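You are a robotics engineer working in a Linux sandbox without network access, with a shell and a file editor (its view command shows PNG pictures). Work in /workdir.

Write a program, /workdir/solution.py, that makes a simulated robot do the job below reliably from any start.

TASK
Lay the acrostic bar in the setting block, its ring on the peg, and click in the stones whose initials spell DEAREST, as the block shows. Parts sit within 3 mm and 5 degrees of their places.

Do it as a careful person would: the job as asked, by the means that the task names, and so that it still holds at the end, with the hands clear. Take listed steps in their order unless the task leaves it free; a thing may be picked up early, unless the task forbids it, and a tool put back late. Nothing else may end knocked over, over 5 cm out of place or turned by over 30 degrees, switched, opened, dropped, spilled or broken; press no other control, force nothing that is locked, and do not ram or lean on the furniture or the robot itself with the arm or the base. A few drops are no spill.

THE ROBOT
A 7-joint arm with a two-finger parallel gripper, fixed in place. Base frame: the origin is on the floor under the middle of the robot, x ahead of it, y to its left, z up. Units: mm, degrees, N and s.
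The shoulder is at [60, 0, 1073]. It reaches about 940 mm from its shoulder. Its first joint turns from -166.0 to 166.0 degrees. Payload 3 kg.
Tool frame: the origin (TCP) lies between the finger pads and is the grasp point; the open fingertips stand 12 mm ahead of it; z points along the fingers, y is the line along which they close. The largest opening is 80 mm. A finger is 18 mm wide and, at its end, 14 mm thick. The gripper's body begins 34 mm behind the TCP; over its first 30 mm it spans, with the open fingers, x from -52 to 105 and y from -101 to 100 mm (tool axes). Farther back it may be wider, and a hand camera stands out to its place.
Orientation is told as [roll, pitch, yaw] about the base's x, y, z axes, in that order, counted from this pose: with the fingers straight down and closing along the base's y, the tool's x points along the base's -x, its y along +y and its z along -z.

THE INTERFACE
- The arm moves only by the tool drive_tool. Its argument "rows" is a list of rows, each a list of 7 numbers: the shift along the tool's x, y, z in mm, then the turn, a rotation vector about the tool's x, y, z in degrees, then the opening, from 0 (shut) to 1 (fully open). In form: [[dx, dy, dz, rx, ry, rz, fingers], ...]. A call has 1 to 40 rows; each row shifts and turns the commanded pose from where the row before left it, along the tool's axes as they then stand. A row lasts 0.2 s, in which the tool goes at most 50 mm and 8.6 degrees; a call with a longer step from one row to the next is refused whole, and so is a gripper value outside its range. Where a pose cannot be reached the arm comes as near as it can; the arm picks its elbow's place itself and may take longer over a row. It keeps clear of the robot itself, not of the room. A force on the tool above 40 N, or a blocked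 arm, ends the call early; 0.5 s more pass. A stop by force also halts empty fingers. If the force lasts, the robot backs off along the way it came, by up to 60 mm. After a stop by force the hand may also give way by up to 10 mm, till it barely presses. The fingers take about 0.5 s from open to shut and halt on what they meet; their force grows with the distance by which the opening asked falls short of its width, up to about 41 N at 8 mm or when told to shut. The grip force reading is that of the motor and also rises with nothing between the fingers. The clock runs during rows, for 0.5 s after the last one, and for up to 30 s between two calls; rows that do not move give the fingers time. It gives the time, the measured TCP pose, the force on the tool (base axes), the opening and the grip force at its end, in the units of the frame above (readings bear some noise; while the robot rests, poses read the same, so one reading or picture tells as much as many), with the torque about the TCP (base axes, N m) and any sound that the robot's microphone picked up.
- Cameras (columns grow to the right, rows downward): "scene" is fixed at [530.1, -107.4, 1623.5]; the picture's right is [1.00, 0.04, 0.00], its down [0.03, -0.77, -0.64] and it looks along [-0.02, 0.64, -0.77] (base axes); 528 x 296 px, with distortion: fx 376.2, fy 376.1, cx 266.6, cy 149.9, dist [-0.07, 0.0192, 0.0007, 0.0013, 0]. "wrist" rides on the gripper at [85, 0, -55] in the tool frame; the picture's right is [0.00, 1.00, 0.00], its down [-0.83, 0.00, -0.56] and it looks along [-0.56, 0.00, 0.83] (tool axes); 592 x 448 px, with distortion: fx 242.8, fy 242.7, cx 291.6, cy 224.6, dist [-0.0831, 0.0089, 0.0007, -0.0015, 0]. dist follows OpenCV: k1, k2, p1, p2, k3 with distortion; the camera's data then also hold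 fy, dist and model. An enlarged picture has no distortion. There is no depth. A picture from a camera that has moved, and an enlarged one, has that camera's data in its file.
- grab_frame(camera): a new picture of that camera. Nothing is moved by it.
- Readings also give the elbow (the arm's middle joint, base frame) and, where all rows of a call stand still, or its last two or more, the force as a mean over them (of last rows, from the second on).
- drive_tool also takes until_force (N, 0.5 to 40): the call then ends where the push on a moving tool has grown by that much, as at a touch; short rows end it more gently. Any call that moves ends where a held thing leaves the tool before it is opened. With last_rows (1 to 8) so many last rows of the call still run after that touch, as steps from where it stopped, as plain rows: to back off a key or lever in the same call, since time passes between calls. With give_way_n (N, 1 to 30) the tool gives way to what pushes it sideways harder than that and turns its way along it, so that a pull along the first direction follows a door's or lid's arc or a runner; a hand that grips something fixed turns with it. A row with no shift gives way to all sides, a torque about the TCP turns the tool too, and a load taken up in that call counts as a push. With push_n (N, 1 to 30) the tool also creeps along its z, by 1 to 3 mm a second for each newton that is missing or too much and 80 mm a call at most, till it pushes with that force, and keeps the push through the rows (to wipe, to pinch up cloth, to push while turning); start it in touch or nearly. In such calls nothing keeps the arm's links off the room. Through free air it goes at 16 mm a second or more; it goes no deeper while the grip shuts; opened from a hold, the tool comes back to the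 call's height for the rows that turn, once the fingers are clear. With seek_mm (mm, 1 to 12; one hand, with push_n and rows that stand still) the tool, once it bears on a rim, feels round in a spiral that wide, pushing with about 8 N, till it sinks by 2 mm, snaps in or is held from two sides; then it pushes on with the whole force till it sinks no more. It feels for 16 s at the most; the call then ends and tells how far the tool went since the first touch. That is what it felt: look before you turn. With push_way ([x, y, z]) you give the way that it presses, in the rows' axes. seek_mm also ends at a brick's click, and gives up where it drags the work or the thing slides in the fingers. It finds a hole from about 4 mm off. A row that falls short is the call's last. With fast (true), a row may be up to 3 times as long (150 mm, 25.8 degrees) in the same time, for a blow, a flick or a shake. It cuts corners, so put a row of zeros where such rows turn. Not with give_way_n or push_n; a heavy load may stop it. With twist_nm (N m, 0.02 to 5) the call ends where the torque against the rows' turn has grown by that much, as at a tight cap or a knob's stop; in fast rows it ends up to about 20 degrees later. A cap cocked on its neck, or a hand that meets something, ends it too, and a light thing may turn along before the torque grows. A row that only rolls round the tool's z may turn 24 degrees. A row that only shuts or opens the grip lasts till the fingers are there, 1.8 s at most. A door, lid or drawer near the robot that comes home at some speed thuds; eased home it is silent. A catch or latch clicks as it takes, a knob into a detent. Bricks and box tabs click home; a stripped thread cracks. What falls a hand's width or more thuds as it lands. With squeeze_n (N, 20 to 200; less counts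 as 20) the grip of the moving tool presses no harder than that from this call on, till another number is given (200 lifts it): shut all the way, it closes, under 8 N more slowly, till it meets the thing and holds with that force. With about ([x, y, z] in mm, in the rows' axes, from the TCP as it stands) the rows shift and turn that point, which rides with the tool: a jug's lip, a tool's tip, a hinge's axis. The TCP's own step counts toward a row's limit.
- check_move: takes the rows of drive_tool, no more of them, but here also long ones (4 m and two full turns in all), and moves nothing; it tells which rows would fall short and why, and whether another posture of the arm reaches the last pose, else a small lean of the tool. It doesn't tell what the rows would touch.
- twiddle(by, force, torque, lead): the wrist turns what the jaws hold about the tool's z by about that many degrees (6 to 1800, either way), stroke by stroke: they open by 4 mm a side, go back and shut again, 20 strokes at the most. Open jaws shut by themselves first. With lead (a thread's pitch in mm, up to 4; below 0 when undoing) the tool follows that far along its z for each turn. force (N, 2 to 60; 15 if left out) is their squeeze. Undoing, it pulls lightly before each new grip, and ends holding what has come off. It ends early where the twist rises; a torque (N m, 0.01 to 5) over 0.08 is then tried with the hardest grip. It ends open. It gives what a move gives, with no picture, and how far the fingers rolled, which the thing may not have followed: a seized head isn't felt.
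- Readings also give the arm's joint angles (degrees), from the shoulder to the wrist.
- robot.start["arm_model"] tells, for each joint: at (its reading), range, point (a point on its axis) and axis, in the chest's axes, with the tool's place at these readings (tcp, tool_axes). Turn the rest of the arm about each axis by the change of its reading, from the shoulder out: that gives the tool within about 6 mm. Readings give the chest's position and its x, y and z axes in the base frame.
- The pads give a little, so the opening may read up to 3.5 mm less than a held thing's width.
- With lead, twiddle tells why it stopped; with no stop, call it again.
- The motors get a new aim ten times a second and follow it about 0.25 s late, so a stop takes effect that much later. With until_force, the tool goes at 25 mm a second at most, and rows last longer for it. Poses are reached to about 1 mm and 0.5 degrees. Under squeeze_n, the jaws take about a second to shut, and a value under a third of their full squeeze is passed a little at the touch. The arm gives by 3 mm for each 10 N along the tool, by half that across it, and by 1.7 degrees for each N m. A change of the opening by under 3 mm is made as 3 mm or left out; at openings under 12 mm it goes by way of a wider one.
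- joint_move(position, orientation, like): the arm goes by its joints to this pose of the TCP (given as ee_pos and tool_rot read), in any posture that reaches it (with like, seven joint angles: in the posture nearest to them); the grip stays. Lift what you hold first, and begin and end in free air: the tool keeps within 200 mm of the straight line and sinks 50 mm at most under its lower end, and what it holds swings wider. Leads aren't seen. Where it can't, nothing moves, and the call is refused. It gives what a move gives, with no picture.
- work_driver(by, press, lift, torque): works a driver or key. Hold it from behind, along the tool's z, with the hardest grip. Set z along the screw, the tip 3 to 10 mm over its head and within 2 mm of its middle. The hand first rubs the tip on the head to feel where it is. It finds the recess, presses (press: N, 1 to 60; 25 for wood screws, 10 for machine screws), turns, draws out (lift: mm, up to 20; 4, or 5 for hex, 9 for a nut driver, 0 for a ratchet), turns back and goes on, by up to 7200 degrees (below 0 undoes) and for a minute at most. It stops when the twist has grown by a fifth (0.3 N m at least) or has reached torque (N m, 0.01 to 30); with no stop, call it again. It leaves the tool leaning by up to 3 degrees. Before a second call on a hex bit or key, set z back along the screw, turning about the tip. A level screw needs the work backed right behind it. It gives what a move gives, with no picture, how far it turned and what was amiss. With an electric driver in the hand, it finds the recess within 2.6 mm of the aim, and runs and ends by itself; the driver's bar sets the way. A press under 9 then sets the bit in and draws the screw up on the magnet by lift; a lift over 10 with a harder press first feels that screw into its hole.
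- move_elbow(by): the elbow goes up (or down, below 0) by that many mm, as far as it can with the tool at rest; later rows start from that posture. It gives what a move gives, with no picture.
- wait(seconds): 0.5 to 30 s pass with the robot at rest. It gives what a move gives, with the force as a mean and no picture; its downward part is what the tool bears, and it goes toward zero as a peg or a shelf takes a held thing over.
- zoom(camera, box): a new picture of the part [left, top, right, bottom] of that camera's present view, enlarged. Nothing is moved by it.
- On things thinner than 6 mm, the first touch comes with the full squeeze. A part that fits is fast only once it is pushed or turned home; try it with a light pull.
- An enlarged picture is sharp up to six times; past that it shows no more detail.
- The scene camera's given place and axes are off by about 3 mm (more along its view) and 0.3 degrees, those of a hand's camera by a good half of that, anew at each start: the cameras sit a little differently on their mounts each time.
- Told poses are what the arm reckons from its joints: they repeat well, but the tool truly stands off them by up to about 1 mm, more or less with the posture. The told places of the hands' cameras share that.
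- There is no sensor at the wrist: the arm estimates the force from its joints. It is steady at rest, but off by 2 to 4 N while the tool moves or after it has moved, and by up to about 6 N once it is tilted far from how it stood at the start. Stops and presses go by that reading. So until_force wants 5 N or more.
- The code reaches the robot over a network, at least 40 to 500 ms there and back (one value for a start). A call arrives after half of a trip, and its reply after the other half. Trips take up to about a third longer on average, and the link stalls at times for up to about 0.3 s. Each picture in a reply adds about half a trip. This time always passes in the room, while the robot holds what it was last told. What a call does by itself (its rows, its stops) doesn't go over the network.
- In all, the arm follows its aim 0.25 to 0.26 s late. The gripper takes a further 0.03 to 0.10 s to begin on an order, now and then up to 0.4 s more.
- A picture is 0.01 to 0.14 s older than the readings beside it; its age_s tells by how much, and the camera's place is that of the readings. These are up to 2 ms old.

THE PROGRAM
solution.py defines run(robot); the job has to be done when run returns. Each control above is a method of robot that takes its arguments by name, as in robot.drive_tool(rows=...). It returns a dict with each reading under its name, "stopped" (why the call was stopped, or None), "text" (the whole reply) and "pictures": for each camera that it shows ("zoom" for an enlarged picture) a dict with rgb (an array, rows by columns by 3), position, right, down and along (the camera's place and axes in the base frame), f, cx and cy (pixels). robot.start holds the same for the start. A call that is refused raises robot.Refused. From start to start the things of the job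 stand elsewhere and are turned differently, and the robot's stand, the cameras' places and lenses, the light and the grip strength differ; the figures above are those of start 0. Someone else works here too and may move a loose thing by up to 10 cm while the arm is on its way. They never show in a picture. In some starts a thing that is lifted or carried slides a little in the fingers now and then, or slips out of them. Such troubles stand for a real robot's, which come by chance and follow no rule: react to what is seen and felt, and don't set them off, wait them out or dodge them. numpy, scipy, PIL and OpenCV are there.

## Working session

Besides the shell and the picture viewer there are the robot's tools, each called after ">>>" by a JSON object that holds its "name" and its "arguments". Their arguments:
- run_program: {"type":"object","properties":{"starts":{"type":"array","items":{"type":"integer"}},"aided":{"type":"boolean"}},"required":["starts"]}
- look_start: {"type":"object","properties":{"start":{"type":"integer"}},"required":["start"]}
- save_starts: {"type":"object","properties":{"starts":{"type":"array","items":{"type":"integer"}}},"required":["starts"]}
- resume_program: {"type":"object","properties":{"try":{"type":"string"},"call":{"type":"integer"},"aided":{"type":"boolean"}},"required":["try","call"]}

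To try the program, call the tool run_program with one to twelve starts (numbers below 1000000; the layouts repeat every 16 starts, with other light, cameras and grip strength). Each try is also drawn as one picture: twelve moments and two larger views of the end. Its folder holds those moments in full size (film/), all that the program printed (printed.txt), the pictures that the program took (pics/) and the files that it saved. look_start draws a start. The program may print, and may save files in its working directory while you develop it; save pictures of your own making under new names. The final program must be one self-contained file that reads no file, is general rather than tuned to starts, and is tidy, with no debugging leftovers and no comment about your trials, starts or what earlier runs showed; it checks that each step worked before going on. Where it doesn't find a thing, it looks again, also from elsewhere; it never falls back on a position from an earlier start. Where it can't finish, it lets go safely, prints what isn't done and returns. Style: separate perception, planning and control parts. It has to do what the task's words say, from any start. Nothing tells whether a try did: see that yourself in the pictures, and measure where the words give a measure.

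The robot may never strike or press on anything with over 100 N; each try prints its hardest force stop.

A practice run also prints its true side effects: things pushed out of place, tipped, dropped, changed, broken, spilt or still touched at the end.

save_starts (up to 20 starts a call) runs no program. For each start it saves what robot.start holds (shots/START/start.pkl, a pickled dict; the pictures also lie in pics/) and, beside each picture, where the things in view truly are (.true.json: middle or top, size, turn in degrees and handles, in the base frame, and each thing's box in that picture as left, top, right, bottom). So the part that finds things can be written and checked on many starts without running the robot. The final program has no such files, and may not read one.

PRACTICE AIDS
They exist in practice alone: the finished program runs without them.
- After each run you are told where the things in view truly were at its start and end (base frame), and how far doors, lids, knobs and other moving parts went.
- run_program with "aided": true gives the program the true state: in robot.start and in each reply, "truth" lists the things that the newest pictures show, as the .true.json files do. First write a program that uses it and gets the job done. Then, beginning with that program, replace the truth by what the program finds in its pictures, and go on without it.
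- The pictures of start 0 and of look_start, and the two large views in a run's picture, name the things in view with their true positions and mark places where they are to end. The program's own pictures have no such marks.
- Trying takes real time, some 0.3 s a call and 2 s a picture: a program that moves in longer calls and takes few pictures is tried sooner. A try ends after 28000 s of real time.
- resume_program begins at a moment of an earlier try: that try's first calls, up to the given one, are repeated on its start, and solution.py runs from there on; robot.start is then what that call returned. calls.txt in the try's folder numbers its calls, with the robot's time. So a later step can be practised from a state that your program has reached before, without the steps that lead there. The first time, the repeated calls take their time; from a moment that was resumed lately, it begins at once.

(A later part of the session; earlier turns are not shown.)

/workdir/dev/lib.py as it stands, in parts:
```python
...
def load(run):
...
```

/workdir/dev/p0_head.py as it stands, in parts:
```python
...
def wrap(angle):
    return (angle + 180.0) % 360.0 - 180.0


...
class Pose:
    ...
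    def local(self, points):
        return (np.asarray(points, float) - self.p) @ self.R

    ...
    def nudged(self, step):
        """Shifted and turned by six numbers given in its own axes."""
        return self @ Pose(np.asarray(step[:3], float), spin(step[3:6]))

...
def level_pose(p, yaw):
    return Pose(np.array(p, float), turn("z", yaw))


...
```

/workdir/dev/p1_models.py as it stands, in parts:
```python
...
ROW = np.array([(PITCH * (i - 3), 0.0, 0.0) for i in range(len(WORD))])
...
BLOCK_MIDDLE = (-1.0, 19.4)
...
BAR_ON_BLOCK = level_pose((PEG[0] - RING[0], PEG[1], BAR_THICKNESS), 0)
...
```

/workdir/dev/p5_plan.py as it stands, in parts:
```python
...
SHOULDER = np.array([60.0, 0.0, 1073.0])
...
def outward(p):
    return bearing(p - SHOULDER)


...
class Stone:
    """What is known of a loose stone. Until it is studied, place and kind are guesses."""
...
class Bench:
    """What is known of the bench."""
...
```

```bash
cd /workdir/dev; cat p5_plan.py p6_grasp.py p7_arm.py
```

```text
# ======================================================================
# Planning: reach, room for the hand, routes
# ======================================================================

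SHOULDER = np.array([60.0, 0.0, 1073.0])
FULL_STRETCH = 711.0        # the wrist is kept this near to the shoulder
HEADINGS = (-102.0, 190.0)  # what the last joint allows, counted from the arm's direction
TRAVEL_HEIGHT = 42.0        # over the table, for the lowest point of hand and load
FINGERTIP = (9.0, 12.0)     # a fingertip's corner along the tool's x and z


def tool_axes(heading, tilt, roll=0.0):
    """Tool axes; a positive tilt leans the hand toward heading and raises the camera."""
    return turn("z", heading) @ turn("y", tilt) @ turn("x", roll) @ FINGERS_DOWN


def outward(p):
    return bearing(p - SHOULDER)


def tool_angles(pose):
    """Heading, tilt and roll, the heading wound as the last joint has to take it."""
    roll, tilt, heading = Rotation.from_matrix(pose.R @ FINGERS_DOWN).as_euler("xyz", degrees=True)
    middle = outward(pose.p) + np.mean(HEADINGS)
    return np.array([middle + wrap(heading - middle), tilt, roll])


def stretch(pose):
    """How far the wrist is from the shoulder."""
    x, y, z = pose.local(SHOULDER)
    return math.hypot(math.hypot(x, y) - 88.0, z + 207.0)


def strain(pose):
    """The cost of holding a pose: 0 if easy, infinite if the arm cannot."""
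    reach = stretch(pose)
    if reach > FULL_STRETCH or not HEADINGS[0] <= tool_angles(pose)[0] - outward(pose.p) <= HEADINGS[1]:
        return math.inf
    return 0.08 * max(reach - 690.0, 0.0)


def within_reach(pose):
    """The pose, drawn level toward the robot as far as needed."""
    while stretch(pose) > FULL_STRETCH + 1 and np.hypot(*pose.p[:2]) > 300:
        pose = pose.shifted(-2.0 * turn("z", outward(pose.p))[:, 0])
    return pose


def glide(start, goal, step=40.0, swing=8.0):
    """Poses from start (left out) to goal, at most step and swing apart."""
    first, last = tool_angles(start), tool_angles(goal)
    count = math.ceil(max(np.linalg.norm(goal.p - start.p) / step, abs(last - first).sum() / swing, 1))
    return [Pose(start.p + t * (goal.p - start.p), tool_axes(*(first + t * (last - first))))
            for t in np.arange(1, count + 1) / count]


def grid(*spans):
    """Points of a box; each span is (low, high, count)."""
    return np.array(list(itertools.product(*(np.linspace(*span) for span in spans))))


@lru_cache(maxsize=None)
def hand_points(opening):
    """Points on the fingers, the gripper's body and the camera (tool frame)."""
    inner, (half, tip) = opening / 2, FINGERTIP
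    finger = np.concatenate([grid((-half, half, 7), (inner, inner + 14 + 0.36 * back, 5), (tip - back, tip, 1))
                             for back in (0, 2, 4, 7, 10, 14, 19, 25, 32)])
    return np.concatenate([finger, finger * (1, -1, 1), grid((-52, 35, 8), (-101, 101, 21), (-31, -31, 1)),
                           grid((45, 105, 7), (-24, 24, 5), (-31, -31, 1))])


BAR_POINTS = grid((-105, 86, 20), (-12, 12, 3), (-BAR_THICKNESS, 0, 2))
STONE_POINTS = np.concatenate([circle(z * UP, radius, 12)[0] for z, radius in STONE_PROFILE])
NO_POINTS = np.zeros((0, 3))


@dataclass
class Prism:
    """Something that stands on the table: a rounded rectangle whose top is at pose."""
    pose: Pose
    half: tuple
    radius: float = 0.0

    def beside(self, points):
        """Level distance of points from the outline, below 0 inside."""
        over = abs(self.pose.local(points)[..., :2]) - self.half
        return np.linalg.norm(np.maximum(over, 0), axis=-1) + np.minimum(over.max(-1), 0) - self.radius


def room(points, prisms):
    """How far the points could move sideways before they meet something."""
    gaps = [prism.beside(points[points[:, 2] < prism.pose.p[2] + 0.6]) for prism in prisms]
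    return float(np.concatenate(gaps).min(initial=50.0))


def raised(pose, points, prisms, floor):
    """The pose, lifted till its points (tool frame) pass over floor and all prisms."""
    placed = pose(points)
    lift = floor - placed[:, 2].min()
    for prism in prisms:
        near = placed[prism.beside(placed) < 20.0]
        lift = max(lift, prism.pose.p[2] + 8.0 - near[:, 2].min(initial=np.inf))
    return pose.shifted(max(lift, 0.0) * UP)


def route(start, goal, points, bench):
    """Poses that lead straight up from start and across to a safe height over goal."""
    prisms, floor = bench.prisms(), bench.table + TRAVEL_HEIGHT
    first, last = (raised(pose, points, prisms, floor) for pose in (start, goal))
    across = [within_reach(raised(pose, points, prisms, floor)) for pose in glide(first, last, 35.0, 7.0)]
    poses = glide(start, first, 12.0) + [first] if first.p[2] > start.p[2] + 0.5 else []
    for a, b in zip([first] + across, across):
        poses += glide(a, b, 48.0)
    return poses


@dataclass(eq=False)
class Stone:
    """What is known of a loose stone. Until it is studied, place and kind are guesses."""
    pose: Pose
    kind: str = None
    studied: bool = False
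    failed: list = field(default_factory=list)


@dataclass
class Bench:
    """What is known of the bench."""
    block: Pose
    bar: Pose = None
    rest: Pose = None
    stand: Pose = None
    stones: list = field(default_factory=list)
    filled: set = field(default_factory=set)

    @property
    def table(self):
        return self.block.p[2] - BLOCK_HEIGHT

    def on_table(self, x, y, height=0.0):
        """A frame at this place along and across the block, height over the table."""
        return level_pose(self.block((x, y, height - BLOCK_HEIGHT)), self.block.yaw)

    def seat(self, slot):
        """Where the middle of a stone's cup is once it has clicked in."""
        return self.bar(ROW[slot] + CUP_HALF * UP)

    def fixtures(self):
        """The block, the bar's rest and the stand, as far as they have been found."""
        parts = ((self.on_table(*BLOCK_MIDDLE, BLOCK_HEIGHT), BLOCK_HALF),
                 (self.rest, REST_HALF), (self.stand, STAND_HALF))
        return [Prism(pose, half) for pose, half in parts if pose]

    def grounds(self, place):
        """Heights of the tops that a stone near place may lie on."""
        heights = [self.table] + [prism.pose.p[2] for prism in self.fixtures() if prism.beside(place) < 12]
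        if self.stand and inside(self.stand, STAND_HALF, place, 8):
            heights.append(self.stand.p[2] - PIN_LENGTH)
        if self.bar and inside(self.bar, BAR_HALF, place, 8):
            heights += [self.bar.p[2], self.bar.p[2] + 1 - PIN_LENGTH]
        return heights

    def prisms(self, *without):
        """Everything that the hand has to keep off. The unexplored back counts as piled up."""
        prisms = self.fixtures() + [Prism(self.on_table(0, 0), (2000, 2000)),
                                    Prism(level_pose(self.block(PEG), 0), (0, 0), 3.0),
                                    Prism(self.on_table(0, 590, 30), (2000, 500)),
                                    Prism(self.on_table(0, 660, 120), (2000, 500))]
        if self.bar and not any(thing is self.bar for thing in without):
            prisms += [Prism(level_pose(self.bar((x, 0, 0)), self.bar.yaw), (12, 12))
                       for x in np.linspace(-93, 74, 8)]
        prisms += [Prism(level_pose(self.seat(slot) + 8 * UP, 0), (0, 0), 7.5) for slot in self.filled]
        return prisms + [Prism(level_pose(stone.pose.p + 11 * UP, 0), (0, 0), 10.0 if stone.studied else 14.0)
                         for stone in self.stones if not any(thing is stone for thing in without)]

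# ======================================================================
# Planning: views, grasps and places
# ======================================================================

BAR_OPENING = 38.0      # to go down round the bar
BAR_RELEASE = 29.0
STONE_OPENING = 23.0    # to go down round a stone
STONE_RELEASE = 19.0    # to let go of one between its neighbours
TILTS = (-15, -10, -5, 0, 5, 10, 15, 20, 25, 30, 35, 40)
TURNING_HOLD = np.array([-3.0, 0.0, 8.8])   # a stone's middle, for tilting it either way near the table
NO_WAY = -math.inf


def best_of(options):
    """The (score, ...) tuple with the highest score, or None if none will do."""
    best = max(options, key=lambda option: option[0], default=(NO_WAY,))
    return best if best[0] > NO_WAY else None


def view_pose(camera, target, distance, heading, tilt, dip=0.0):
    """The tool pose that shows target from distance, dip above the picture's middle."""
    axes = tool_axes(heading, tilt)
    sight = axes @ turn("y", -dip) @ camera.axis
    return within_reach(Pose(target - distance * sight - axes @ camera.p, axes))


def ease(tool, opening, prisms):
    """How good a tool pose is for room and reach."""
    cost = strain(tool)
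    if cost == math.inf:
        return NO_WAY
    gap = room(tool(hand_points(opening)), prisms)
    return min(gap, 4.5) - cost if gap > 1.0 else NO_WAY


def plan_bar_grasp(bench):
    """The bar's pose in the tool's frame for a grasp across its width, or None."""
    prisms, options = bench.prisms(bench.bar), []
    for flip, along, lift in itertools.product((0, 180), (-15, -35, 10, 30), (1.4, 2.8)):
        grasp = np.array([along, 0.0, FINGERTIP[1] - BAR_THICKNESS + lift])
        held = Pose(grasp, tool_axes(flip, 0)).inverse()
        penalty = flip / 180 + abs(along + 15) / 30 + lift
        options.append((ease(bench.bar @ held.inverse(), BAR_OPENING, prisms) - penalty, held))
    best = best_of(options)
    return best[1] if best else None


def plan_bar_release(block, held):
    """The tool pose that brings the bar down over its bed, or None.

    Where upright fingers do not reach, hand and bar roll outward as little as they must.
    """
    points = np.concatenate([hand_points(BAR_RELEASE), held(BAR_POINTS)])
    for roll in sorted(range(-24, 25), key=abs):
        tool = block @ BAR_ON_BLOCK @ Pose(np.zeros(3), turn("x", roll)) @ held.inverse()
        tool = tool.shifted((block.p[2] - tool(points)[:, 2].min()) * UP)
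        if strain(tool) < math.inf:
            return tool
    return None


def hold_for_setting(tilt):
    """Where a stone belongs between the pads if the hand is to set it at this tilt.

    The lowest corner of the fingers stays above the cup's bottom and near the stone's axis.
    """
    slope, over = math.radians(abs(tilt)), CUP_HALF - 1.0
    along = np.clip(1.2 / max(math.tan(slope), 1e-3), 3.3, FINGERTIP[0])
    x = -FINGERTIP[0] + along * math.cos(slope) + over * math.sin(slope)
    z = FINGERTIP[1] + along * math.sin(slope) - over * math.cos(slope)
    return Pose(np.array([math.copysign(1.0, tilt) * x, 0.0, z]), tool_axes(0.0, tilt).T)


def plan_setting(bench, slot, held, opening=STONE_RELEASE):
    """The best tool pose that puts a stone, held like this, into its seat: (ease, pose) or None."""
    prisms = bench.prisms(bench.bar)
    tools = [level_pose(bench.seat(slot), bench.bar.yaw + yaw) @ held.inverse() for yaw in range(0, 360, 5)]
    return best_of((ease(tool, opening, prisms) - 0.002 * abs(tool_angles(tool)[0] - outward(tool.p) - 110), tool)
                   for tool in tools)


def plan_press(bench, slot):
    """The tool pose in which the shut fingers' lowest edge touches a seated gem, or None."""
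    options = []
    for tilt in TILTS[4:]:
        axes = tool_axes(0.0, tilt).T
        edge = np.array([1.0 - FINGERTIP[0], 0.0, FINGERTIP[1]])
        plan = plan_setting(bench, slot, Pose(edge - STONE_PROFILE[-1, 0] * axes[:, 2], axes), 0.0)
        if plan:
            options.append((plan[0] - 0.03 * tilt, plan[1]))
    best = best_of(options)
    return best[1] if best else None


@dataclass
class Grasp:
    """A way to take a stone, and the hand's tilt when it lets go again."""
    tool: Pose
    held: Pose
    release_tilt: float
    sets: bool = False
    opening: float = STONE_OPENING

    def like(self, other):
        return (abs(tool_angles(self.tool) - tool_angles(other.tool)) < (25, 12, 90)).all()


class StonePlanner:
    """Plans how stones get into one socket.

    A stone that leans too far to be set at once is turned from one resting lean to the next.
    """

    def __init__(self, bench, slot):
        self.bench = bench
        plans = {tilt: plan_setting(bench, slot, hold_for_setting(tilt)) for tilt in TILTS}
        self.settings = {tilt: plan[0] for tilt, plan in plans.items() if plan}

    @staticmethod
    def _ways(pose, askew=(0,)):
        """Headings for the hand, each with the stone's lean toward it."""
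        if not 15 < pose.lean < 165:
            return [(heading, 180.0 * round(pose.lean / 180)) for heading in range(0, 360, 10)]
        return [(bearing(pose.axis) + flip + off, sign * pose.lean)
                for flip, sign in ((0, 1), (180, -1)) for off in askew]

    def _to_set(self, pose):
        for (heading, lean), (tilt, setting) in itertools.product(self._ways(pose), self.settings.items()):
            if TILTS[0] - 3 <= tilt + lean <= TILTS[-1] + 3:
                held, axes = hold_for_setting(tilt), tool_axes(heading, tilt + lean)
                tool = Pose(pose.p - axes @ held.p, axes)
                yield setting - 0.03 * abs(tilt - 5), Grasp(tool, held, tilt, sets=True)

    def _to_put_down(self, pose, next_lean, askew=(0,), opening=STONE_OPENING):
        for (heading, lean), tilt in itertools.product(self._ways(pose, askew), TILTS):
            axes = tool_axes(heading, tilt)
            tool = Pose(pose.p - axes @ TURNING_HOLD, axes)
            upright_tilt = tilt - lean
            held = Pose(TURNING_HOLD, tool_axes(0.0, upright_tilt).T if next_lean is not None else axes.T @ pose.R)
            releases = [tilt] if next_lean is None else [wrap(upright_tilt + s * next_lean) for s in (1, -1)]
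            for release in releases:
                if TILTS[0] <= release <= TILTS[-1]:
                    extreme = max(abs(tilt - 11), abs(release - 11))
                    yield -0.08 * extreme, Grasp(tool, held, release, opening=opening)

    def _best(self, options, stone, prisms):
        def score(merit, grasp):
            roundabout = abs(tool_angles(grasp.tool)[0] - outward(grasp.tool.p) - 120)
            repeats = sum(grasp.like(failed) for failed in stone.failed)
            return merit + ease(grasp.tool, grasp.opening, prisms) - 0.004 * roundabout - 3.0 * repeats

        best = best_of((score(merit, grasp), grasp) for merit, grasp in options)
        return best[1] if best else None

    def _advance(self, stone, prisms, wanted):
        """A grasp that sets the stone or turns it nearer to upright, or None."""
        pose = stone.pose
        grasp = self._best(self._to_set(pose), stone, prisms) if wanted else None
        nearer = [lean for lean in RESTING_LEANS[1:] if lean < pose.lean - 20]
        return grasp or (self._best(self._to_put_down(pose, nearer[-1]), stone, prisms) if nearer else None)

    def grasp(self, stone, wanted):
        """The best grasp of a stone, or None. If it cannot be advanced it is moved into the open."""
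        prisms = self.bench.prisms(stone)
        return (self._advance(stone, prisms, wanted)
                or self._best(self._to_put_down(stone.pose, None), stone, prisms)
                or self._best(self._to_put_down(stone.pose, None, (-90, -60, -30, 30, 60), 27.0), stone, prisms))

    def place(self, grasp):
        """The tool pose that puts a held stone on a free part of the table, or None."""
        bench, prisms = self.bench, self.bench.prisms()
        spots = bench.block(grid((-240, 240, 25), (-110, 30, 8), (-BLOCK_HEIGHT, 0, 1)))
        free = np.array([room(spot[None] + 3 * UP, prisms) for spot in spots])
        cost = (0.005 * np.linalg.norm(spots - grasp.tool.p, axis=1) - 0.2 * free
                + 0.03 * np.maximum(np.hypot(*(spots - SHOULDER)[:, :2].T) - 720, 0))
        fallback = None
        for spot, off in itertools.product(spots[np.argsort(cost)[:8]], (135, 100, 170, 70, 0, -45, 45, -80)):
            axes = tool_axes(outward(spot) + off, grasp.release_tilt)
            lying = Pose(spot, axes @ grasp.held.R)
            lying = lying.shifted(resting_height(lying.lean) * UP)
            tool = lying @ grasp.held.inverse()
            if ease(tool, grasp.opening, prisms) > 3.0:
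                fallback = fallback or tool
                if self._advance(Stone(lying), prisms, True):
                    return tool
        return fallback

# ======================================================================
# Control: the arm
# ======================================================================

TOUCH = 8.0     # N: a push that counts as a touch


class Setback(Exception):
    """A step did not work out; the job looks again and retries."""


def zoom_box(low, high, size):
    """A box of the picture's shape around the pixels low to high, at most six times enlarged."""
    half = size / 2 * np.clip(((high - low) / size).max(), 1 / 6, 1)
    middle = np.clip((low + high) / 2, half, size - half)
    return [int(round(v)) for v in (*(middle - half), *(middle + half))]


class Arm:
    """The arm, its gripper and its hand camera."""

    def __init__(self, robot):
        self.robot = robot
        self.snaps = 0
        self._read(robot.start)
        self.opening = min(self.width, 80.0)
        self.lens = View(robot.start["pictures"]["wrist"])
        self.camera = self.pose.inverse() @ self.lens.told
        self.mount = IDENTITY

    def _read(self, reply):
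        roll, tilt, heading = reply["tool_rot"]
        self.pose = Pose(np.array(reply["ee_pos"], float), tool_axes(heading, tilt, roll))
        self.width = reply["width"]
        self.snaps += sum("snap" in line for line in reply["text"].splitlines() if line.startswith("heard"))

    def follow(self, poses, **options):
        """Drives through the poses, one row each. Returns why it stopped, or None."""
        steps = [a.inverse() @ b for a, b in zip([self.pose] + poses, poses)]
        rows = [[*step.p.tolist(), *Rotation.from_matrix(step.R).as_rotvec(degrees=True).tolist(),
                 self.opening / 80.0] for step in steps]
        for first in range(0, len(rows), 40):
            reply = self.robot.drive_tool(rows=rows[first:first + 40], **options)
            self._read(reply)
            if reply["stopped"]:
                return reply["stopped"]
        return None

    def slide(self, goal, step, **options):
        """Goes straight to goal, by step in each row."""
        return self.follow(glide(self.pose, goal, step), **options)

    def rise(self, height):
        self.slide(self.pose.shifted(height * UP), 7.0)

    def lower(self, goal):
        """Goes down to goal or a touch, in stages that each mend the error of the last.

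        Returns how far above goal the tool ends.
        """
        for height, step in ((16.0, 8.0), (7.0, 4.0), (0.0, 2.5)):
            if self.pose.p[2] > goal.p[2] + height + 3.0:
                if self.slide(goal.shifted(height * UP), step, until_force=TOUCH):
                    break
        return self.pose.p[2] - goal.p[2]

    def push(self, force):
        """Pushes straight down with this force, then eases off.

        The arm gives twice as much along the tool as across it, so the aim leans that way.
        """
        way = unit(-UP - self.pose.axis[2] * self.pose.axis)
        return self.slide(self.pose.shifted((6.0 + 0.9 * force) * way), 1.2, until_force=force)

    def grip(self, opening):
        self.opening = opening
        self.follow([self.pose] * 2)

    def look(self, points, margin):
        """An enlarged picture of these points and margin around them."""
        eye = self.pose @ self.camera @ self.mount
        points = np.reshape(points, (-1, 3))
        pixels = self.lens.project(points, eye)
        pad = margin * self.lens.focal[0] / max(eye.local(points)[:, 2].min(), 30.0)
        box = zoom_box(pixels.min(0) - pad, pixels.max(0) + pad, self.lens.size)
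        return View(self.robot.zoom(camera="wrist", box=box)["pictures"]["zoom"], self.mount)

    def tiles(self, camera):
        """Overlapping enlarged parts of a camera's view, from the middle outward."""
        size = np.array(self.robot.start["pictures"][camera]["rgb"].shape[1::-1])
        middles = grid((1 / 6, 5 / 6, 5), (1 / 6, 5 / 6, 5))
        for middle in sorted(middles, key=lambda m: np.linalg.norm(m - (0.5, 0.6))):
            box = zoom_box(size * (middle - 1 / 6), size * (middle + 1 / 6), size)
            yield View(self.robot.zoom(camera=camera, box=box)["pictures"]["zoom"])
```

```bash
cd /workdir/dev; cat p8_job.py
```

```text
# ======================================================================
# Control: the job
# ======================================================================

# Views as (heading from the arm's direction, tilt, distance, dip).
LEGEND_VIEWS = ((180, 34, 220, 0), (180, 34, 150, 0), (180, 10, 150, 15), (135, 25, 170, -15),
                (90, 15, 170, 0), (30, -8, 170, -5), (-45, 0, 200, 10))
STONE_VIEWS = ((140, 12, 150, 5), (60, 5, 150, 5), (180, 25, 150, 0), (-30, 5, 160, 5))
SURVEY_VIEWS = ((0, -5, 320, 2), (180, 15, 300, 5), (90, 5, 320, 5), (-80, 5, 320, 5))
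WORK_AREA = ((-400.0, -260.0), (400.0, 100.0))  # where stones are sought (block frame)
GOOD_FIT = 0.3
PUSHES = (27.0, 34.0)


class Job:
    """Finds the bench, lays the bar and sets the stones, checking each step."""

    def __init__(self, robot):
        self.arm = Arm(robot)
        self.home = self.arm.pose
        self.bench = None
        self.laid = False
        self.clicked = set()
        self.surveys = 0
        self.blanks = []

    # ---- moving

    def travel(self, goal, load=NO_POINTS):
        """Goes to a safe height over goal."""
        points = np.concatenate([hand_points(self.arm.opening), load])
        stopped = self.arm.follow(route(self.arm.pose, goal, points, self.bench))
        if stopped:
            raise Setback(f"stopped on the way: {stopped}")

    def face(self, target, view):
        """Brings the hand camera to a view of target."""
        heading, tilt, distance, dip = view
        self.travel(view_pose(self.arm.camera, target, distance, outward(target) + heading, tilt, dip))

    def let_go(self, opening):
        self.arm.grip(opening)
        self.arm.rise(24.0)

    # ---- finding things

    def spot_block(self):
        """The block's rough pose: from the scene camera, else with the arm elsewhere and its own camera."""
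        for swing in (None, 45, 0, -45, 90, -90):
            cameras = ["scene"]
            if swing is not None:
                place = SHOULDER + turn("z", swing) @ (450.0, 0.0, 0.0)
                self.arm.slide(Pose(place, tool_axes(swing, 0.0)), 40.0)
                cameras.insert(0, "wrist")
            for view in itertools.chain(*map(self.arm.tiles, cameras)):
                block = find_legend(view)
                if block:
                    return block
        raise Setback("the setting block was not found")

    def find_block(self):
        """Measures the block from several sides, which also gives the hand camera's true mount."""
        block = self.spot_block()
        self.bench = replace(self.bench, block=block) if self.bench else Bench(block)
        sightings = []
        for view in LEGEND_VIEWS:
            self.face(self.bench.block.p, view)
            picture = self.arm.look(self.bench.block(ROW[1:]), 12.0 if sightings else 40.0)
            sighting = sight_legend(picture)
            if sighting:
                sightings.append((picture, *sighting))
                self.bench.block = level_pose(sighting[0].p, sighting[0].yaw)
        if len(sightings) < 4:
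            raise Setback("the block's legend could not be made out")
        mount, block, misfit = calibrate(sightings)
        P('calib', len(sightings), mount.p, block.p, block.yaw, misfit)  #D
        if misfit > 0.6:
            raise Setback("the views of the block disagree")
        self.arm.mount, self.bench.block = mount, block

    def survey(self):
        """Looks over the work area, each time from another side, for bar, stand and stones."""
        bench, views = self.bench, []
        heading, tilt, distance, dip = SURVEY_VIEWS[self.surveys % len(SURVEY_VIEWS)]
        self.surveys += 1
        self.arm.opening = 80.0
        stops = sorted((-255, -85, 85, 255), reverse=bool(bench.block.local(self.arm.pose.p)[0] > 0))
        for x in stops:
            target = bench.on_table(x, -60).p
            self.travel(view_pose(self.arm.camera, target, distance, bench.block.yaw + 90 + heading, tilt, dip))
            views += [self.arm.look(bench.on_table(x, y, 8)(grid((-115, 115, 2), (-90, 90, 2), (0, 0, 1))), 0.0)
                      for y in (-140, 10)]
        if not self.laid:
            bench.bar = spot_bar(views, bench.block)
            if bench.bar is None:
                raise Setback("the bar was not found")
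        bench.stand = find_stand(views, bench.block, bench.bar) or bench.stand
        self.blanks = []
        for view in views:
            self.note_stones(view)
        P('survey', [(s.kind, np.round(bench.block.local(s.pose.p)[:2]).tolist()) for s in bench.stones], bench.stand and bench.stand.p)  #D

    def note_stones(self, view):
        """Adds what looks like a stone in this picture to the bench."""
        bench = self.bench
        golden = [bench.bar(grid((-108, 103, 2), (-16, 16, 2), (-6, 0, 2)))]
        painted = [bench.block(grid((-76, 76, 2), (-6, 6, 2), (0, 0, 1)))]
        painted += [bench.seat(slot) + grid((-9, 9, 2), (-9, 9, 2), (-4, 9, 2)) for slot in bench.filled]
        for place, kind in spot_stones(view, bench.table + 11, golden, painted):
            where = bench.block.local(place)[:2]
            if (where < WORK_AREA[0]).any() or (where > WORK_AREA[1]).any():
                continue
            if any(np.linalg.norm((place - blank)[:2]) < 10 for blank in self.blanks):
                continue
            same = [stone for stone in bench.stones if np.linalg.norm((stone.pose.p - place)[:2]) < 14]
            if not same:
                bench.stones.append(Stone(level_pose(place, 0), kind))
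            elif kind and not same[0].kind and not same[0].studied:
                same[0].pose, same[0].kind = level_pose(place, 0), kind

    def measure(self, stone, span):
        """Takes a stone's pose from a close picture. Returns the picture, or None if it shows no stone."""
        place = stone.pose.p
        view = self.arm.look(place, span + 15.0)
        pose, merit = find_stone(view, place, self.bench.grounds(place), span)
        P('measure', pose.p, pose.lean, bearing(pose.axis), merit, gem_kind(view, pose), TR(pose.p))  #D
        if merit < GOOD_FIT:
            return None
        stone.pose = pose
        return view

    def study(self, stone):
        """Looks closely at what may be a stone; if none is there, looks around for it."""
        bench, first = self.bench, len(stone.failed) + self.surveys - 1
        self.arm.opening = 60.0
        for turn_of_view in range(first, first + 2):
            self.face(stone.pose.p, STONE_VIEWS[turn_of_view % len(STONE_VIEWS)])
            view = self.measure(stone, 16.0)
            if view:
                stone.kind, stone.studied = gem_kind(view, stone.pose), True
                if stone.kind or stone.pose.lean > 110:
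                    break
        if stone.studied:
            bench.stones = [other for other in bench.stones
                            if other is stone or np.linalg.norm(other.pose.p - stone.pose.p) > 12]
            if any(np.linalg.norm(bench.seat(slot) - stone.pose.p) < 6 for slot in bench.filled):
                bench.stones.remove(stone)
            return
        bench.stones.remove(stone)
        self.blanks.append(stone.pose.p)
        self.face(stone.pose.p, (140, 10, 260, 5))
        self.note_stones(self.arm.look(stone.pose.p, 125.0))

    def choose_stone(self, kind):
        """A studied stone of this kind, or else one that hides its gem."""
        bench, surveys_left = self.bench, 3

        def rank(stone):
            in_stand = bool(bench.stand and inside(bench.stand, STAND_HALF, stone.pose.p))
            return (len(stone.failed) // 2, stone.kind != kind, in_stand, stone.studied,
                    np.linalg.norm(stone.pose.p - self.arm.pose.p))

        for _ in range(40):
            likely = [stone for stone in bench.stones if stone.kind in (kind, None)]
            stone = min(likely or [stone for stone in bench.stones if not stone.studied], key=rank, default=None)
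            if stone and stone.studied:
                return stone
            if stone:
                self.study(stone)
            elif surveys_left:
                surveys_left -= 1
                bench.stones = []
                self.survey()
            else:
                break
        raise LookupError(f"no {kind} was found")

    # ---- the bar

    def study_bar(self):
        """Takes the bar's pose from a close picture."""
        bench = self.bench
        rough = level_pose(bench.bar.p, bench.block.yaw + wrap(2 * (bench.bar.yaw - bench.block.yaw)) / 2)
        heights = [bench.table + BAR_THICKNESS + h for h in (0, REST_HEIGHT, BLOCK_HEIGHT, BLOCK_HEIGHT + 5)]
        self.arm.opening = 80.0
        for heading, tilt in ((90, 0), (270, 20)):
            self.travel(view_pose(self.arm.camera, rough.p, 180.0, rough.yaw + heading, tilt, 8.0))
            view = self.arm.look(rough([(-100, 0, 0), (100, 0, 0)]), 22.0)
            bar, support = find_bar(view, rough, heights, bench.filled)
            P('study bar', bar((-9, 0, -3)), bar.yaw, bar.lean, support, TR(bar.p, 'bar'))  #D
            if support > 0.4:
                bench.bar = bar
                if bench.rest is None:
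                    bench.rest = level_pose((*bar.p[:2], bench.table + REST_HEIGHT), bar.yaw)
                return
        bench.bar = None
        raise Setback("the bar is not where it was")

    def take_bar(self):
        """Lifts the bar and returns its pose in the tool's frame."""
        arm, bench = self.arm, self.bench
        held = plan_bar_grasp(bench)
        if held is None:
            raise Setback("the bar cannot be gripped where it lies")
        arm.opening = BAR_OPENING
        self.travel(bench.bar @ held.inverse())
        view = arm.look(bench.bar(BAR_POINTS), 5.0)
        bar, support = refit_bar(view, bench.bar, bench.filled, turned_like(bench.bar))
        P('bar hover', bar((-9, 0, -3)), bar.yaw, bar.lean, support)  #D
        if support < 0.4:
            raise Setback("the bar has moved")
        if arm.lower(bar @ held.inverse()) > 2.5:
            arm.rise(24.0)
            raise Setback("the fingers met something on the way to the bar")
        arm.grip(0.0)
        if abs(arm.width - 2 * BAR_HALF[1]) > 3.5:
            self.let_go(BAR_OPENING)
            raise Setback("the fingers missed the bar")
        return arm.pose.inverse() @ bar

    def bar_in_hand(self, held):
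        """Checks that the bar is still held, and returns its present pose in the tool's frame."""
        arm = self.arm
        if arm.width < 2 * BAR_HALF[1] - 6:
            raise Setback("the bar slipped out")
        view = arm.look((arm.pose @ held)(BAR_POINTS), 5.0)
        bar, support = find_held_bar(view, arm.pose, held, self.bench.filled)
        P('bar held', bar.p, held.p, Rotation.from_matrix(bar.R @ held.R.T).as_rotvec(degrees=True), support)  #D
        return bar if support > 0.3 else held

    def place_bar(self, held):
        """Carries the held bar to the block and lets it down over the peg."""
        arm, bench = self.arm, self.bench
        bench.bar = None
        for height in (None, 14.0):
            tool = plan_bar_release(bench.block, held)
            if tool is None:
                raise LookupError("the block is out of reach")
            if height:
                arm.slide(tool.shifted(height * UP), 6.0, until_force=TOUCH)
            else:
                self.travel(tool, held(BAR_POINTS))
            held = self.bar_in_hand(held)
        tool = plan_bar_release(bench.block, held) or tool
        short = arm.lower(tool.shifted(-1.0 * UP))
        P('bar release', tool_angles(tool), stretch(tool), short)  #D
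        bench.bar = arm.pose @ held
        self.let_go(BAR_RELEASE)

    def check_bar(self):
        """Looks whether the bar lies in its bed, and notes exactly where."""
        bench = self.bench
        bed = bench.block @ BAR_ON_BLOCK
        self.arm.opening = 80.0
        for heading, tilt in ((90, 0), (270, 25)):
            self.travel(view_pose(self.arm.camera, bed.p, 170.0, bed.yaw + heading, tilt))
            view = self.arm.look(bed(grid((-105, 90, 2), (-38, 12, 2), (-3, -3, 1))), 5.0)
            block, legend_support = fit_edges([view], legend_edges, bench.block, turned_like(bench.block))
            bar, support = refit_bar(view, block @ BAR_ON_BLOCK, bench.filled)
            P('check bar', block.local(bar([RING, (86, 0, 0)])) - BAR_ON_BLOCK([RING, (86, 0, 0)]), bar.lean, support, legend_support, block.p - bench.block.p, TR(bar.p, 'bar'))  #D
            if min(support, legend_support) > 0.4 and lies_in_bed(bar, block):
                on_block = block.inverse() @ bar
                bench.bar = bench.block @ level_pose((*on_block.p[:2], BAR_THICKNESS), on_block.yaw)
                return True
        return False

    def lay_bar(self):
        """One attempt at laying the bar."""
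        if self.bench.bar is None:
            self.survey()
        self.study_bar()
        if not lies_in_bed(self.bench.bar, self.bench.block):
            self.place_bar(self.take_bar())
        self.laid = self.check_bar()
        if not self.laid:
            raise Setback("the bar does not lie in its bed")

    # ---- the stones

    def line_up(self, stone, planner, wanted):
        """Brings the open fingers over a stone and returns the grasp, as seen from there."""
        for _ in range(4):
            grasp = planner.grasp(stone, wanted)
            if grasp is None:
                stone.failed.append(None)
                raise Setback("the stone cannot be gripped where it lies")
            P('grasp', tool_angles(grasp.tool), stretch(grasp.tool), grasp.release_tilt, grasp.sets, grasp.opening)  #D
            before = stone.pose
            self.arm.opening = grasp.opening
            self.travel(grasp.tool)
            if not self.measure(stone, 8.0):
                break
            shift = stone.pose.p - before.p
            if np.linalg.norm(shift) < 4 and angle_between(stone.pose.axis, before.axis) < 12:
                return replace(grasp, tool=grasp.tool.shifted(shift))
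        stone.studied = False
        stone.failed.append(grasp)
        raise Setback("the stone is not where it was")

    def take_stone(self, stone, grasp):
        arm = self.arm
        stone.studied = False
        if arm.lower(grasp.tool) > 2.0:
            stone.failed.append(grasp)
            arm.rise(24.0)
            raise Setback("the fingers met something on the way to the stone")
        arm.grip(0.0)
        if arm.width < 10:
            stone.failed.append(grasp)
            self.let_go(grasp.opening)
            raise Setback("the fingers missed the stone")
        self.bench.stones.remove(stone)

    def put_down(self, stone, grasp, planner):
        """Lays the held stone on a free part of the table."""
        tool = planner.place(grasp) or grasp.tool
        P('place', tool.p, tool_angles(tool))  #D
        self.travel(tool, grasp.held(STONE_POINTS))
        self.arm.lower(tool.shifted(-0.5 * UP))
        self.release_stone(stone, grasp.held)

    def release_stone(self, stone, held):
        """Opens the fingers and notes the stone as lying about there."""
        place = self.arm.pose(held.p)
        stone.pose = level_pose((*place[:2], self.bench.table + 11), 0)
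        self.bench.stones.append(stone)
        self.let_go(STONE_OPENING)

    def stone_in_hand(self, view, held):
        """Checks that the stone is still held, and returns its present pose in the tool's frame."""
        if self.arm.width < 10:
            raise Setback("the stone slipped out")
        seen, merit = find_held_stone(view, self.arm.pose, held)
        swing = wrap(math.degrees(math.atan2(seen.axis[0], -seen.axis[2]) - math.atan2(held.axis[0], -held.axis[2])))
        P('held', seen.p, held.p, swing, merit)  #D
        if merit < GOOD_FIT:
            return held
        return Pose(seen.p * (1, 0, 1), turn("y", -swing) @ held.R if abs(swing) > 6 else held.R)

    def enter_socket(self, slot, held):
        """Brings the held stone's pin into its socket. Returns whether it went in, and the hold."""
        arm, bench = self.arm, self.bench
        for attempt in range(3):
            plan = plan_setting(bench, slot, held)
            if plan is None:
                break
            tool = plan[1]
            if attempt == 0 or angle_between(tool.R[:, 0], arm.pose.R[:, 0]) > 8:
                self.travel(tool, held(STONE_POINTS))
            arm.slide(tool.shifted(12.0 * UP), 6.0, until_force=TOUCH)
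            view = arm.look([arm.pose(held.p), bench.seat(slot)], 26.0)
            was, held = held, self.stone_in_hand(view, held)
            if angle_between(held.axis, was.axis) > 1 or np.linalg.norm(held.p - was.p) > 2.5:
                continue
            bar, support = refit_bar(view, bench.bar, bench.filled | {slot}, placed_like(bench.bar))
            P('bar local', bar(ROW[slot]) - bench.bar(ROW[slot]), support, tool_angles(tool), stretch(tool))  #D
            seat = bar(ROW[slot] + CUP_HALF * UP) if support > 0.3 else bench.seat(slot)
            tool = Pose(seat - tool.R @ held.p, tool.R)
            arm.slide(tool.shifted(7.0 * UP), 2.5, until_force=TOUCH)
            arm.slide(tool.shifted(-10.0 * UP), 1.5, until_force=TOUCH)
            P('entered', arm.pose.p - tool.p)  #D
            if arm.width < 10:
                raise Setback("the stone slipped out")
            if arm.pose.p[2] - tool.p[2] < 3.3:
                return True, held
        return False, held

    def push_home(self, snaps):
        """Pushes down till a snap is heard. Returns whether one was."""
        for force in PUSHES:
            if self.arm.snaps == snaps:
                self.arm.push(force)
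        return self.arm.snaps > snaps

    def press_stone(self, slot):
        """Presses a stone that stands in its socket home with the shut fingers."""
        arm, bench = self.arm, self.bench
        tool = plan_press(replace(bench, filled=bench.filled - {slot}), slot)
        if tool:
            snaps, arm.opening = arm.snaps, 0.0
            self.travel(tool)
            arm.lower(tool)
            if self.push_home(snaps):
                self.clicked.add(slot)
            arm.rise(24.0)

    def stands_in_socket(self, slot):
        seat = self.bench.seat(slot)
        pose, merit = find_set_stone(self.arm.look(seat, 22.0), seat)
        P('set?', pose.p - seat, pose.lean, merit, TR(seat))  #D
        return merit > 0.25 and pose.lean < 12 and np.linalg.norm(pose.p - seat) < 3

    def set_stone(self, slot):
        """One attempt at a socket: sets its stone, or turns a stone nearer to upright."""
        arm, bench = self.arm, self.bench
        stone = self.choose_stone(WORD[slot])
        planner = StonePlanner(bench, slot)
        grasp = self.line_up(stone, planner, stone.kind == WORD[slot])
        self.take_stone(stone, grasp)
        snaps = arm.snaps
        try:
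            entered, held = self.enter_socket(slot, grasp.held) if grasp.sets else (False, grasp.held)
            if not entered:
                self.put_down(stone, replace(grasp, held=held), planner)
                return
        except Setback:
            self.release_stone(stone, grasp.held)
            raise
        if self.push_home(snaps):
            self.clicked.add(slot)
        self.let_go(STONE_RELEASE)
        if slot not in self.clicked and not self.stands_in_socket(slot):
            self.release_stone(stone, held)
            raise Setback("the stone is not in its socket")
        self.stands_in_socket(slot)  #D
        bench.filled.add(slot)
        if slot not in self.clicked:
            self.press_stone(slot)

    # ---- the whole

    def persist(self, step, done, attempts):
        """Repeats a step till done() holds. Returns whether it does."""
        for _ in range(attempts):
            if done():
                break
            try:
                step()
            except Setback as setback:
                print(f"Trying again: {setback}.")
                P('SETBACK', setback)  #D
            except LookupError as lack:
                print(f"Giving up on this step: {lack}.")
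                P('LACK', lack)  #D
                break
        return done()

    def work(self):
        """Does the job and returns a list of what is not done."""
        if not self.persist(self.find_block, lambda: self.arm.mount is not IDENTITY, 3):
            return ["the setting block was not found"]
        if not self.persist(self.lay_bar, lambda: self.laid, 8):
            return ["the bar is not laid", "no stone is set"]
        for slot in range(len(WORD)):
            P('=== slot', slot)  #D
            self.persist(lambda: self.set_stone(slot), lambda: slot in self.bench.filled, 16)
        return [f"the {WORD[slot]} in socket {slot + 1} has not clicked in"
                for slot in range(len(WORD)) if slot not in self.clicked]

    def withdraw(self):
        if self.bench:
            self.travel(self.home)


def run(robot):
    robot = Recorder(robot)  #D
    job = Job(robot)
    undone = job.work()
    job.withdraw()
    print("Not done: " + "; ".join(undone) + "." if undone else "The bar is laid and spells DEAREST.")
```

```bash
cd /workdir/dev; cat devtail.py lib.py mont.py; ls ../runs | tail -30; ls ../shots
```

```text
import pickle, builtins, traceback, time
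_out = open('out.txt', 'w')
def P(*a):
    builtins.print(*[np.round(x, 2).tolist() if isinstance(x, np.ndarray) else round(x, 2) if isinstance(x, float) else x for x in a], file=_out, flush=True)
class Recorder:
    def __init__(self, robot):
        global _rec; _rec = self; self._r = robot; self.start = robot.start; self.Refused = robot.Refused; self.n = 0
        self._f = open('calls.pkl', 'wb'); self._put('start', {}, robot.start); self.truth = robot.start.get('truth')
    def _put(self, name, kw, r):
        r = dict(r); r['pictures'] = {k: dict(v, rgb=cv2.imencode('.png', v['rgb'])[1]) for k, v in r.get('pictures', {}).items()}
        pickle.dump((name, kw, r), self._f); self._f.flush()
    def __getattr__(self, name):
        def call(**kw):
            r = getattr(self._r, name)(**kw); self.n += 1; self._put(name, kw, r)
            if r.get('truth'): self.truth = r['truth']
            if 'ee_pos' in r:
                extra = [l for l in r['text'].split('\n') if not l.startswith(('t:', 'ee_pos', 'tool_rot', 'wrist_force', 'moment', 'width', 'grasp_force', 'joint', 'elbow', 'chest', 'mean force'))]
                P(' #%d' % self.n, len(kw.get('rows', [])), {k: v for k, v in kw.items() if k != 'rows'} or '', r['ee_pos'], r['tool_rot'], 'w', r['width'], r['grasp_force'], 'F', r['wrist_force'], 't', r['t'], extra or '')
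            else:
                P(' #%d' % self.n, name)
            return r
        return call
def TR(p, name='stone'):
    T=[t for t in (_rec.truth or []) if name in t['name'] and 'stand' not in t['name'] and 'rest' not in t['name']]
    T.sort(key=lambda t:np.linalg.norm(np.array(t['centre'])-p))
    return (T[0]['name'][:5],T[0]['centre'],T[0]['tilt'],T[0]['yaw']) if T else None
import pickle,time,glob,os,sys
from mont import mont
for _f in sorted(glob.glob('/workdir/dev/p[0-6]*.py')): exec(open(_f).read())
def load(run):
    d='/workdir/runs/'+run; out=[]
    with open(d+'/calls.pkl','rb') as f:
        while True:
            try: n,kw,r=pickle.load(f)
            except EOFError: break
            for v in r.get('pictures',{}).values(): v['rgb']=cv2.imdecode(v['rgb'],1)
            out.append((n,kw,r))
    return out
def draw(v,pose,edges,k=2,half=110,centre=None):
    P,T=edges(pose.local(v.pose.p)); uv=v.project(pose(P)); c=(v.project(pose.p) if centre is None else centre).astype(int)
    im=cv2.resize(cv2.getRectSubPix(v.rgb,(2*half+1,2*half+1),(float(c[0]),float(c[1]))),None,fx=k,fy=k,interpolation=cv2.INTER_CUBIC)
    for p in uv: cv2.circle(im,tuple(int(q) for q in np.round((p-c+half+0.5)*k-0.5)),1,(0,255,255),-1)
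    return im[:,:,::-1]
import re,ast
def session(run):
    """calls, mount, block for a recorded job run"""
    C=load(run); S=[]
    for n,kw,r in C[:24]:
        if n=='zoom' and kw['camera']=='wrist' and len(S)<7:
            v=View(r['pictures']['zoom']); s=sight_legend(v)
            if s: S.append((v,*s))
    M,B,e=calibrate(S); return C,M,B
def tagged(run,tag):
    """(call number of the last zoom, line) for log lines starting with tag"""
    out=[];last=None
    for l in open('/workdir/runs/'+run+'/out.txt'):
        m=re.match(r' #(\d+) zoom',l)
        if m: last=int(m.group(1))
        elif l.startswith(tag): out.append((last,l.strip()))
    return out
def vec(l,k=0): return np.array(ast.literal_eval(re.findall(r'\[[^\[\]]*\]',l)[k]))
def toolpose(C,i):
    while 'ee_pos' not in C[i][2]: i-=1
    r=C[i][2]; ro,ti,he=r['tool_rot']; return Pose(np.array(r['ee_pos'],float),tool_axes(he,ti,ro))
import sys,cv2,numpy as np
def mont(ims,cols,out,scale=1.0):
    ims=[cv2.imread(i) if isinstance(i,str) else i for i in ims]
    ims=[cv2.resize(i,None,fx=scale,fy=scale,interpolation=cv2.INTER_AREA if scale<1 else cv2.INTER_CUBIC) if scale!=1 else i for i in ims]
    h=max(i.shape[0] for i in ims); w=max(i.shape[1] for i in ims)
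    rows=(len(ims)+cols-1)//cols
    M=np.zeros((rows*h,cols*w,3),np.uint8)
    for k,i in enumerate(ims):
        if i.ndim==2: i=np.dstack([i]*3)
        M[k//cols*h:k//cols*h+i.shape[0],k%cols*w:k%cols*w+i.shape[1]]=i
    cv2.imwrite(out,M)
if __name__=='__main__':
    mont(sys.argv[4:],int(sys.argv[2]),sys.argv[1],float(sys.argv[3]))
002_start1
003_start15
005_start15
006_start1
006_start12
006_start6
006_start7
007_start0
008_start0
009_start0
010_start161
010_start163
010_start166
010_start167
010_start172
010_start175
0
1
10
1000
1001
1002
1003
1004
1005
1006
1007
11
12
13
14
15
16
17
2
22
28
3
31
38
4
44
47
5
500006
54
6
63
7
8
9
999999
```

View /workdir/start0/pics/000_scene.png

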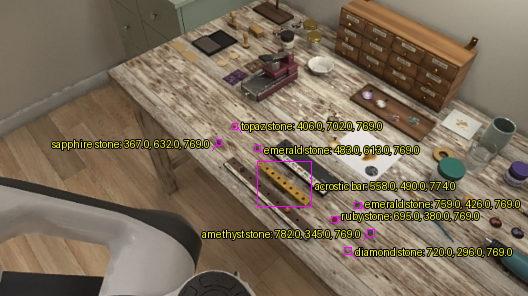

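```bash
cd /workdir; ls shots/3/ shots/3/pics; cat shots/3/pics/*scene.true.json | head -c 3000; ls runs/010_start163
```

```text
shots/3/:
pics
start.pkl

shots/3/pics:
000_scene.json
000_scene.png
000_scene.true.json
000_wrist.json
000_wrist.png
000_wrist.true.json
{"time_s": 0.0, "things": [{"name": "acrostic bar", "centre": [631.0, 475.0, 774.0], "size": [190.0, 24.0, 6.0], "yaw": -44.0, "tilt": 0, "foot_top_z": [771.0, 777.0], "box": [206, 183, 285, 219]}, {"name": "sapphire stone", "centre": [452.0, 631.0, 769.0], "size": [15.0, 15.0, 17.0], "yaw": 165.0, "tilt": 0, "foot_top_z": [760.0, 777.0], "box": [348, 234, 357, 243]}, {"name": "emerald stone", "centre": [533.0, 634.0, 769.0], "size": [15.0, 15.0, 17.0], "yaw": 24.0, "tilt": 0, "foot_top_z": [760.0, 777.0], "box": [311, 245, 319, 254]}, {"name": "ruby stone", "centre": [543.0, 431.0, 769.0], "size": [15.0, 15.0, 17.0], "yaw": -69.0, "tilt": 0, "foot_top_z": [760.0, 777.0], "box": [274, 177, 281, 185]}, {"name": "topaz stone", "centre": [522.0, 582.0, 769.0], "size": [15.0, 15.0, 17.0], "yaw": 177.0, "tilt": 0, "foot_top_z": [760.0, 777.0], "box": [307, 224, 314, 232]}, {"name": "diamond stone", "centre": [419.0, 576.0, 769.0], "size": [15.0, 15.0, 17.0], "yaw": -50.0, "tilt": 0, "foot_top_z": [760.0, 777.0], "box": [351, 211, 359, 219]}, {"name": "emerald stone", "centre": [730.0, 402.0, 769.0], "size": [15.0, 15.0, 17.0], "yaw": -170.0, "tilt": 0, "foot_top_z": [760.0, 777.0], "box": [192, 185, 199, 193]}, {"name": "amethyst stone", "centre": [819.0, 329.0, 769.0], "size": [15.0, 15.0, 17.0], "yaw": -169.0, "tilt": 0, "foot_top_z": [760.0, 777.0], "box": [151, 172, 158, 179]}, {"name": "jet stone", "centre": [516.0, 528.0, 774.0], "size": [15.0, 15.0, 17.0], "yaw": -45.0, "tilt": 0, "foot_top_z": [765.0, 782.0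], "box": [300, 203, 308, 211]}, {"name": "stone stand", "centre": [589.0, 448.0, 765.0], "size": [328.0, 40.0, 10.0], "yaw": -45.0, "tilt": 0, "foot_top_z": [760.0, 770.0], "box": [197, 162, 332, 225]}, {"name": "coral stone", "centre": [643.0, 400.0, 774.0], "size": [15.0, 15.0, 17.0], "yaw": -45.0, "tilt": 0, "foot_top_z": [765.0, 782.0], "box": [229, 176, 236, 182]}, {"name": "bar rest", "centre": [638.0, 469.0, 765.0], "size": [130.0, 24.0, 11.0], "yaw": -44.0, "tilt": 0, "foot_top_z": [760.0, 771.0], "box": [215, 195, 270, 217]}, {"name": "setting block", "centre": [689.0, 548.0, 773.0], "size": [212.0, 70.0, 27.0], "yaw": -45.0, "tilt": 0, "foot_top_z": [760.0, 787.0], "box": [174, 202, 281, 271]}]}calls.pkl
calls.txt
film
film.png
out.txt
pics
printed.txt
solution.py
```

```bash
cd /workdir/dev; cat > lay.py <<'EOF'
import json,glob
from lib import *
def truth(s):
    T={}
    for f in glob.glob(f'/workdir/shots/{s}/pics/*.true.json'):
        for t in json.load(open(f))['things']: T[(t['name'],tuple(t['centre']))]=t
    return list(T.values())
def bench_of(s):
    T=truth(s); g=lambda n:[t for t in T if t['name']==n]
    b=g('setting block')[0]; 
    blk=level_pose((*b['centre'][:2],778),b['yaw']).nudged((-BLOCK_MIDDLE[0],-BLOCK_MIDDLE[1],0,0,0,0))
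    B=Bench(blk)
    r=g('acrostic bar')[0]; B.bar=level_pose((*r['centre'][:2],777),r['yaw']).nudged((9,0,0,0,0,0))
    B.rest=level_pose((*B.bar.p[:2],771),r['yaw'])
    st=g('stone stand'); B.stand=level_pose((*st[0]['centre'][:2],770),st[0]['yaw']) if st else None
    B.stones=[Stone(level_pose(np.array(t['centre']),0),t['name'].split()[0],True) for t in T if t['name'].endswith(' stone')]
    return B,T
if __name__=='__main__':
  for s in range(16):
    B,T=bench_of(s)
    seats=[(B.block@BAR_ON_BLOCK)(r) for r in ROW]
    print(s,'blk',B.block.p[:2].round(),'yaw',round(B.block.yaw),'out',round(outward(B.block.p)),'rad',[int(np.hypot(*(p-SHOULDER)[:2])) for p in (seats[0],seats[3],seats[6])],'bar',B.block.local(B.bar.p)[:2].round(),round(wrap(B.bar.yaw-B.block.yaw)))
    print('   ',[(t['name'][:3],*B.block.local(t['centre'])[:2].round().astype(int).tolist(),int(np.hypot(*(t['centre']-SHOULDER)[:2])),t['tilt']) for t in T if t['name'].endswith(' stone')])
EOF
python3 lay.py
```

```text
Traceback (most recent call last):
  File "/workdir/dev/lay.py", line 20, in <module>
    B,T=bench_of(s)
        ~~~~~~~~^^^
  File "/workdir/dev/lay.py", line 10, in bench_of
    b=g('setting block')[0];
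      ~~~~~~~~~~~~~~~~~~^^^
IndexError: list index out of range
```

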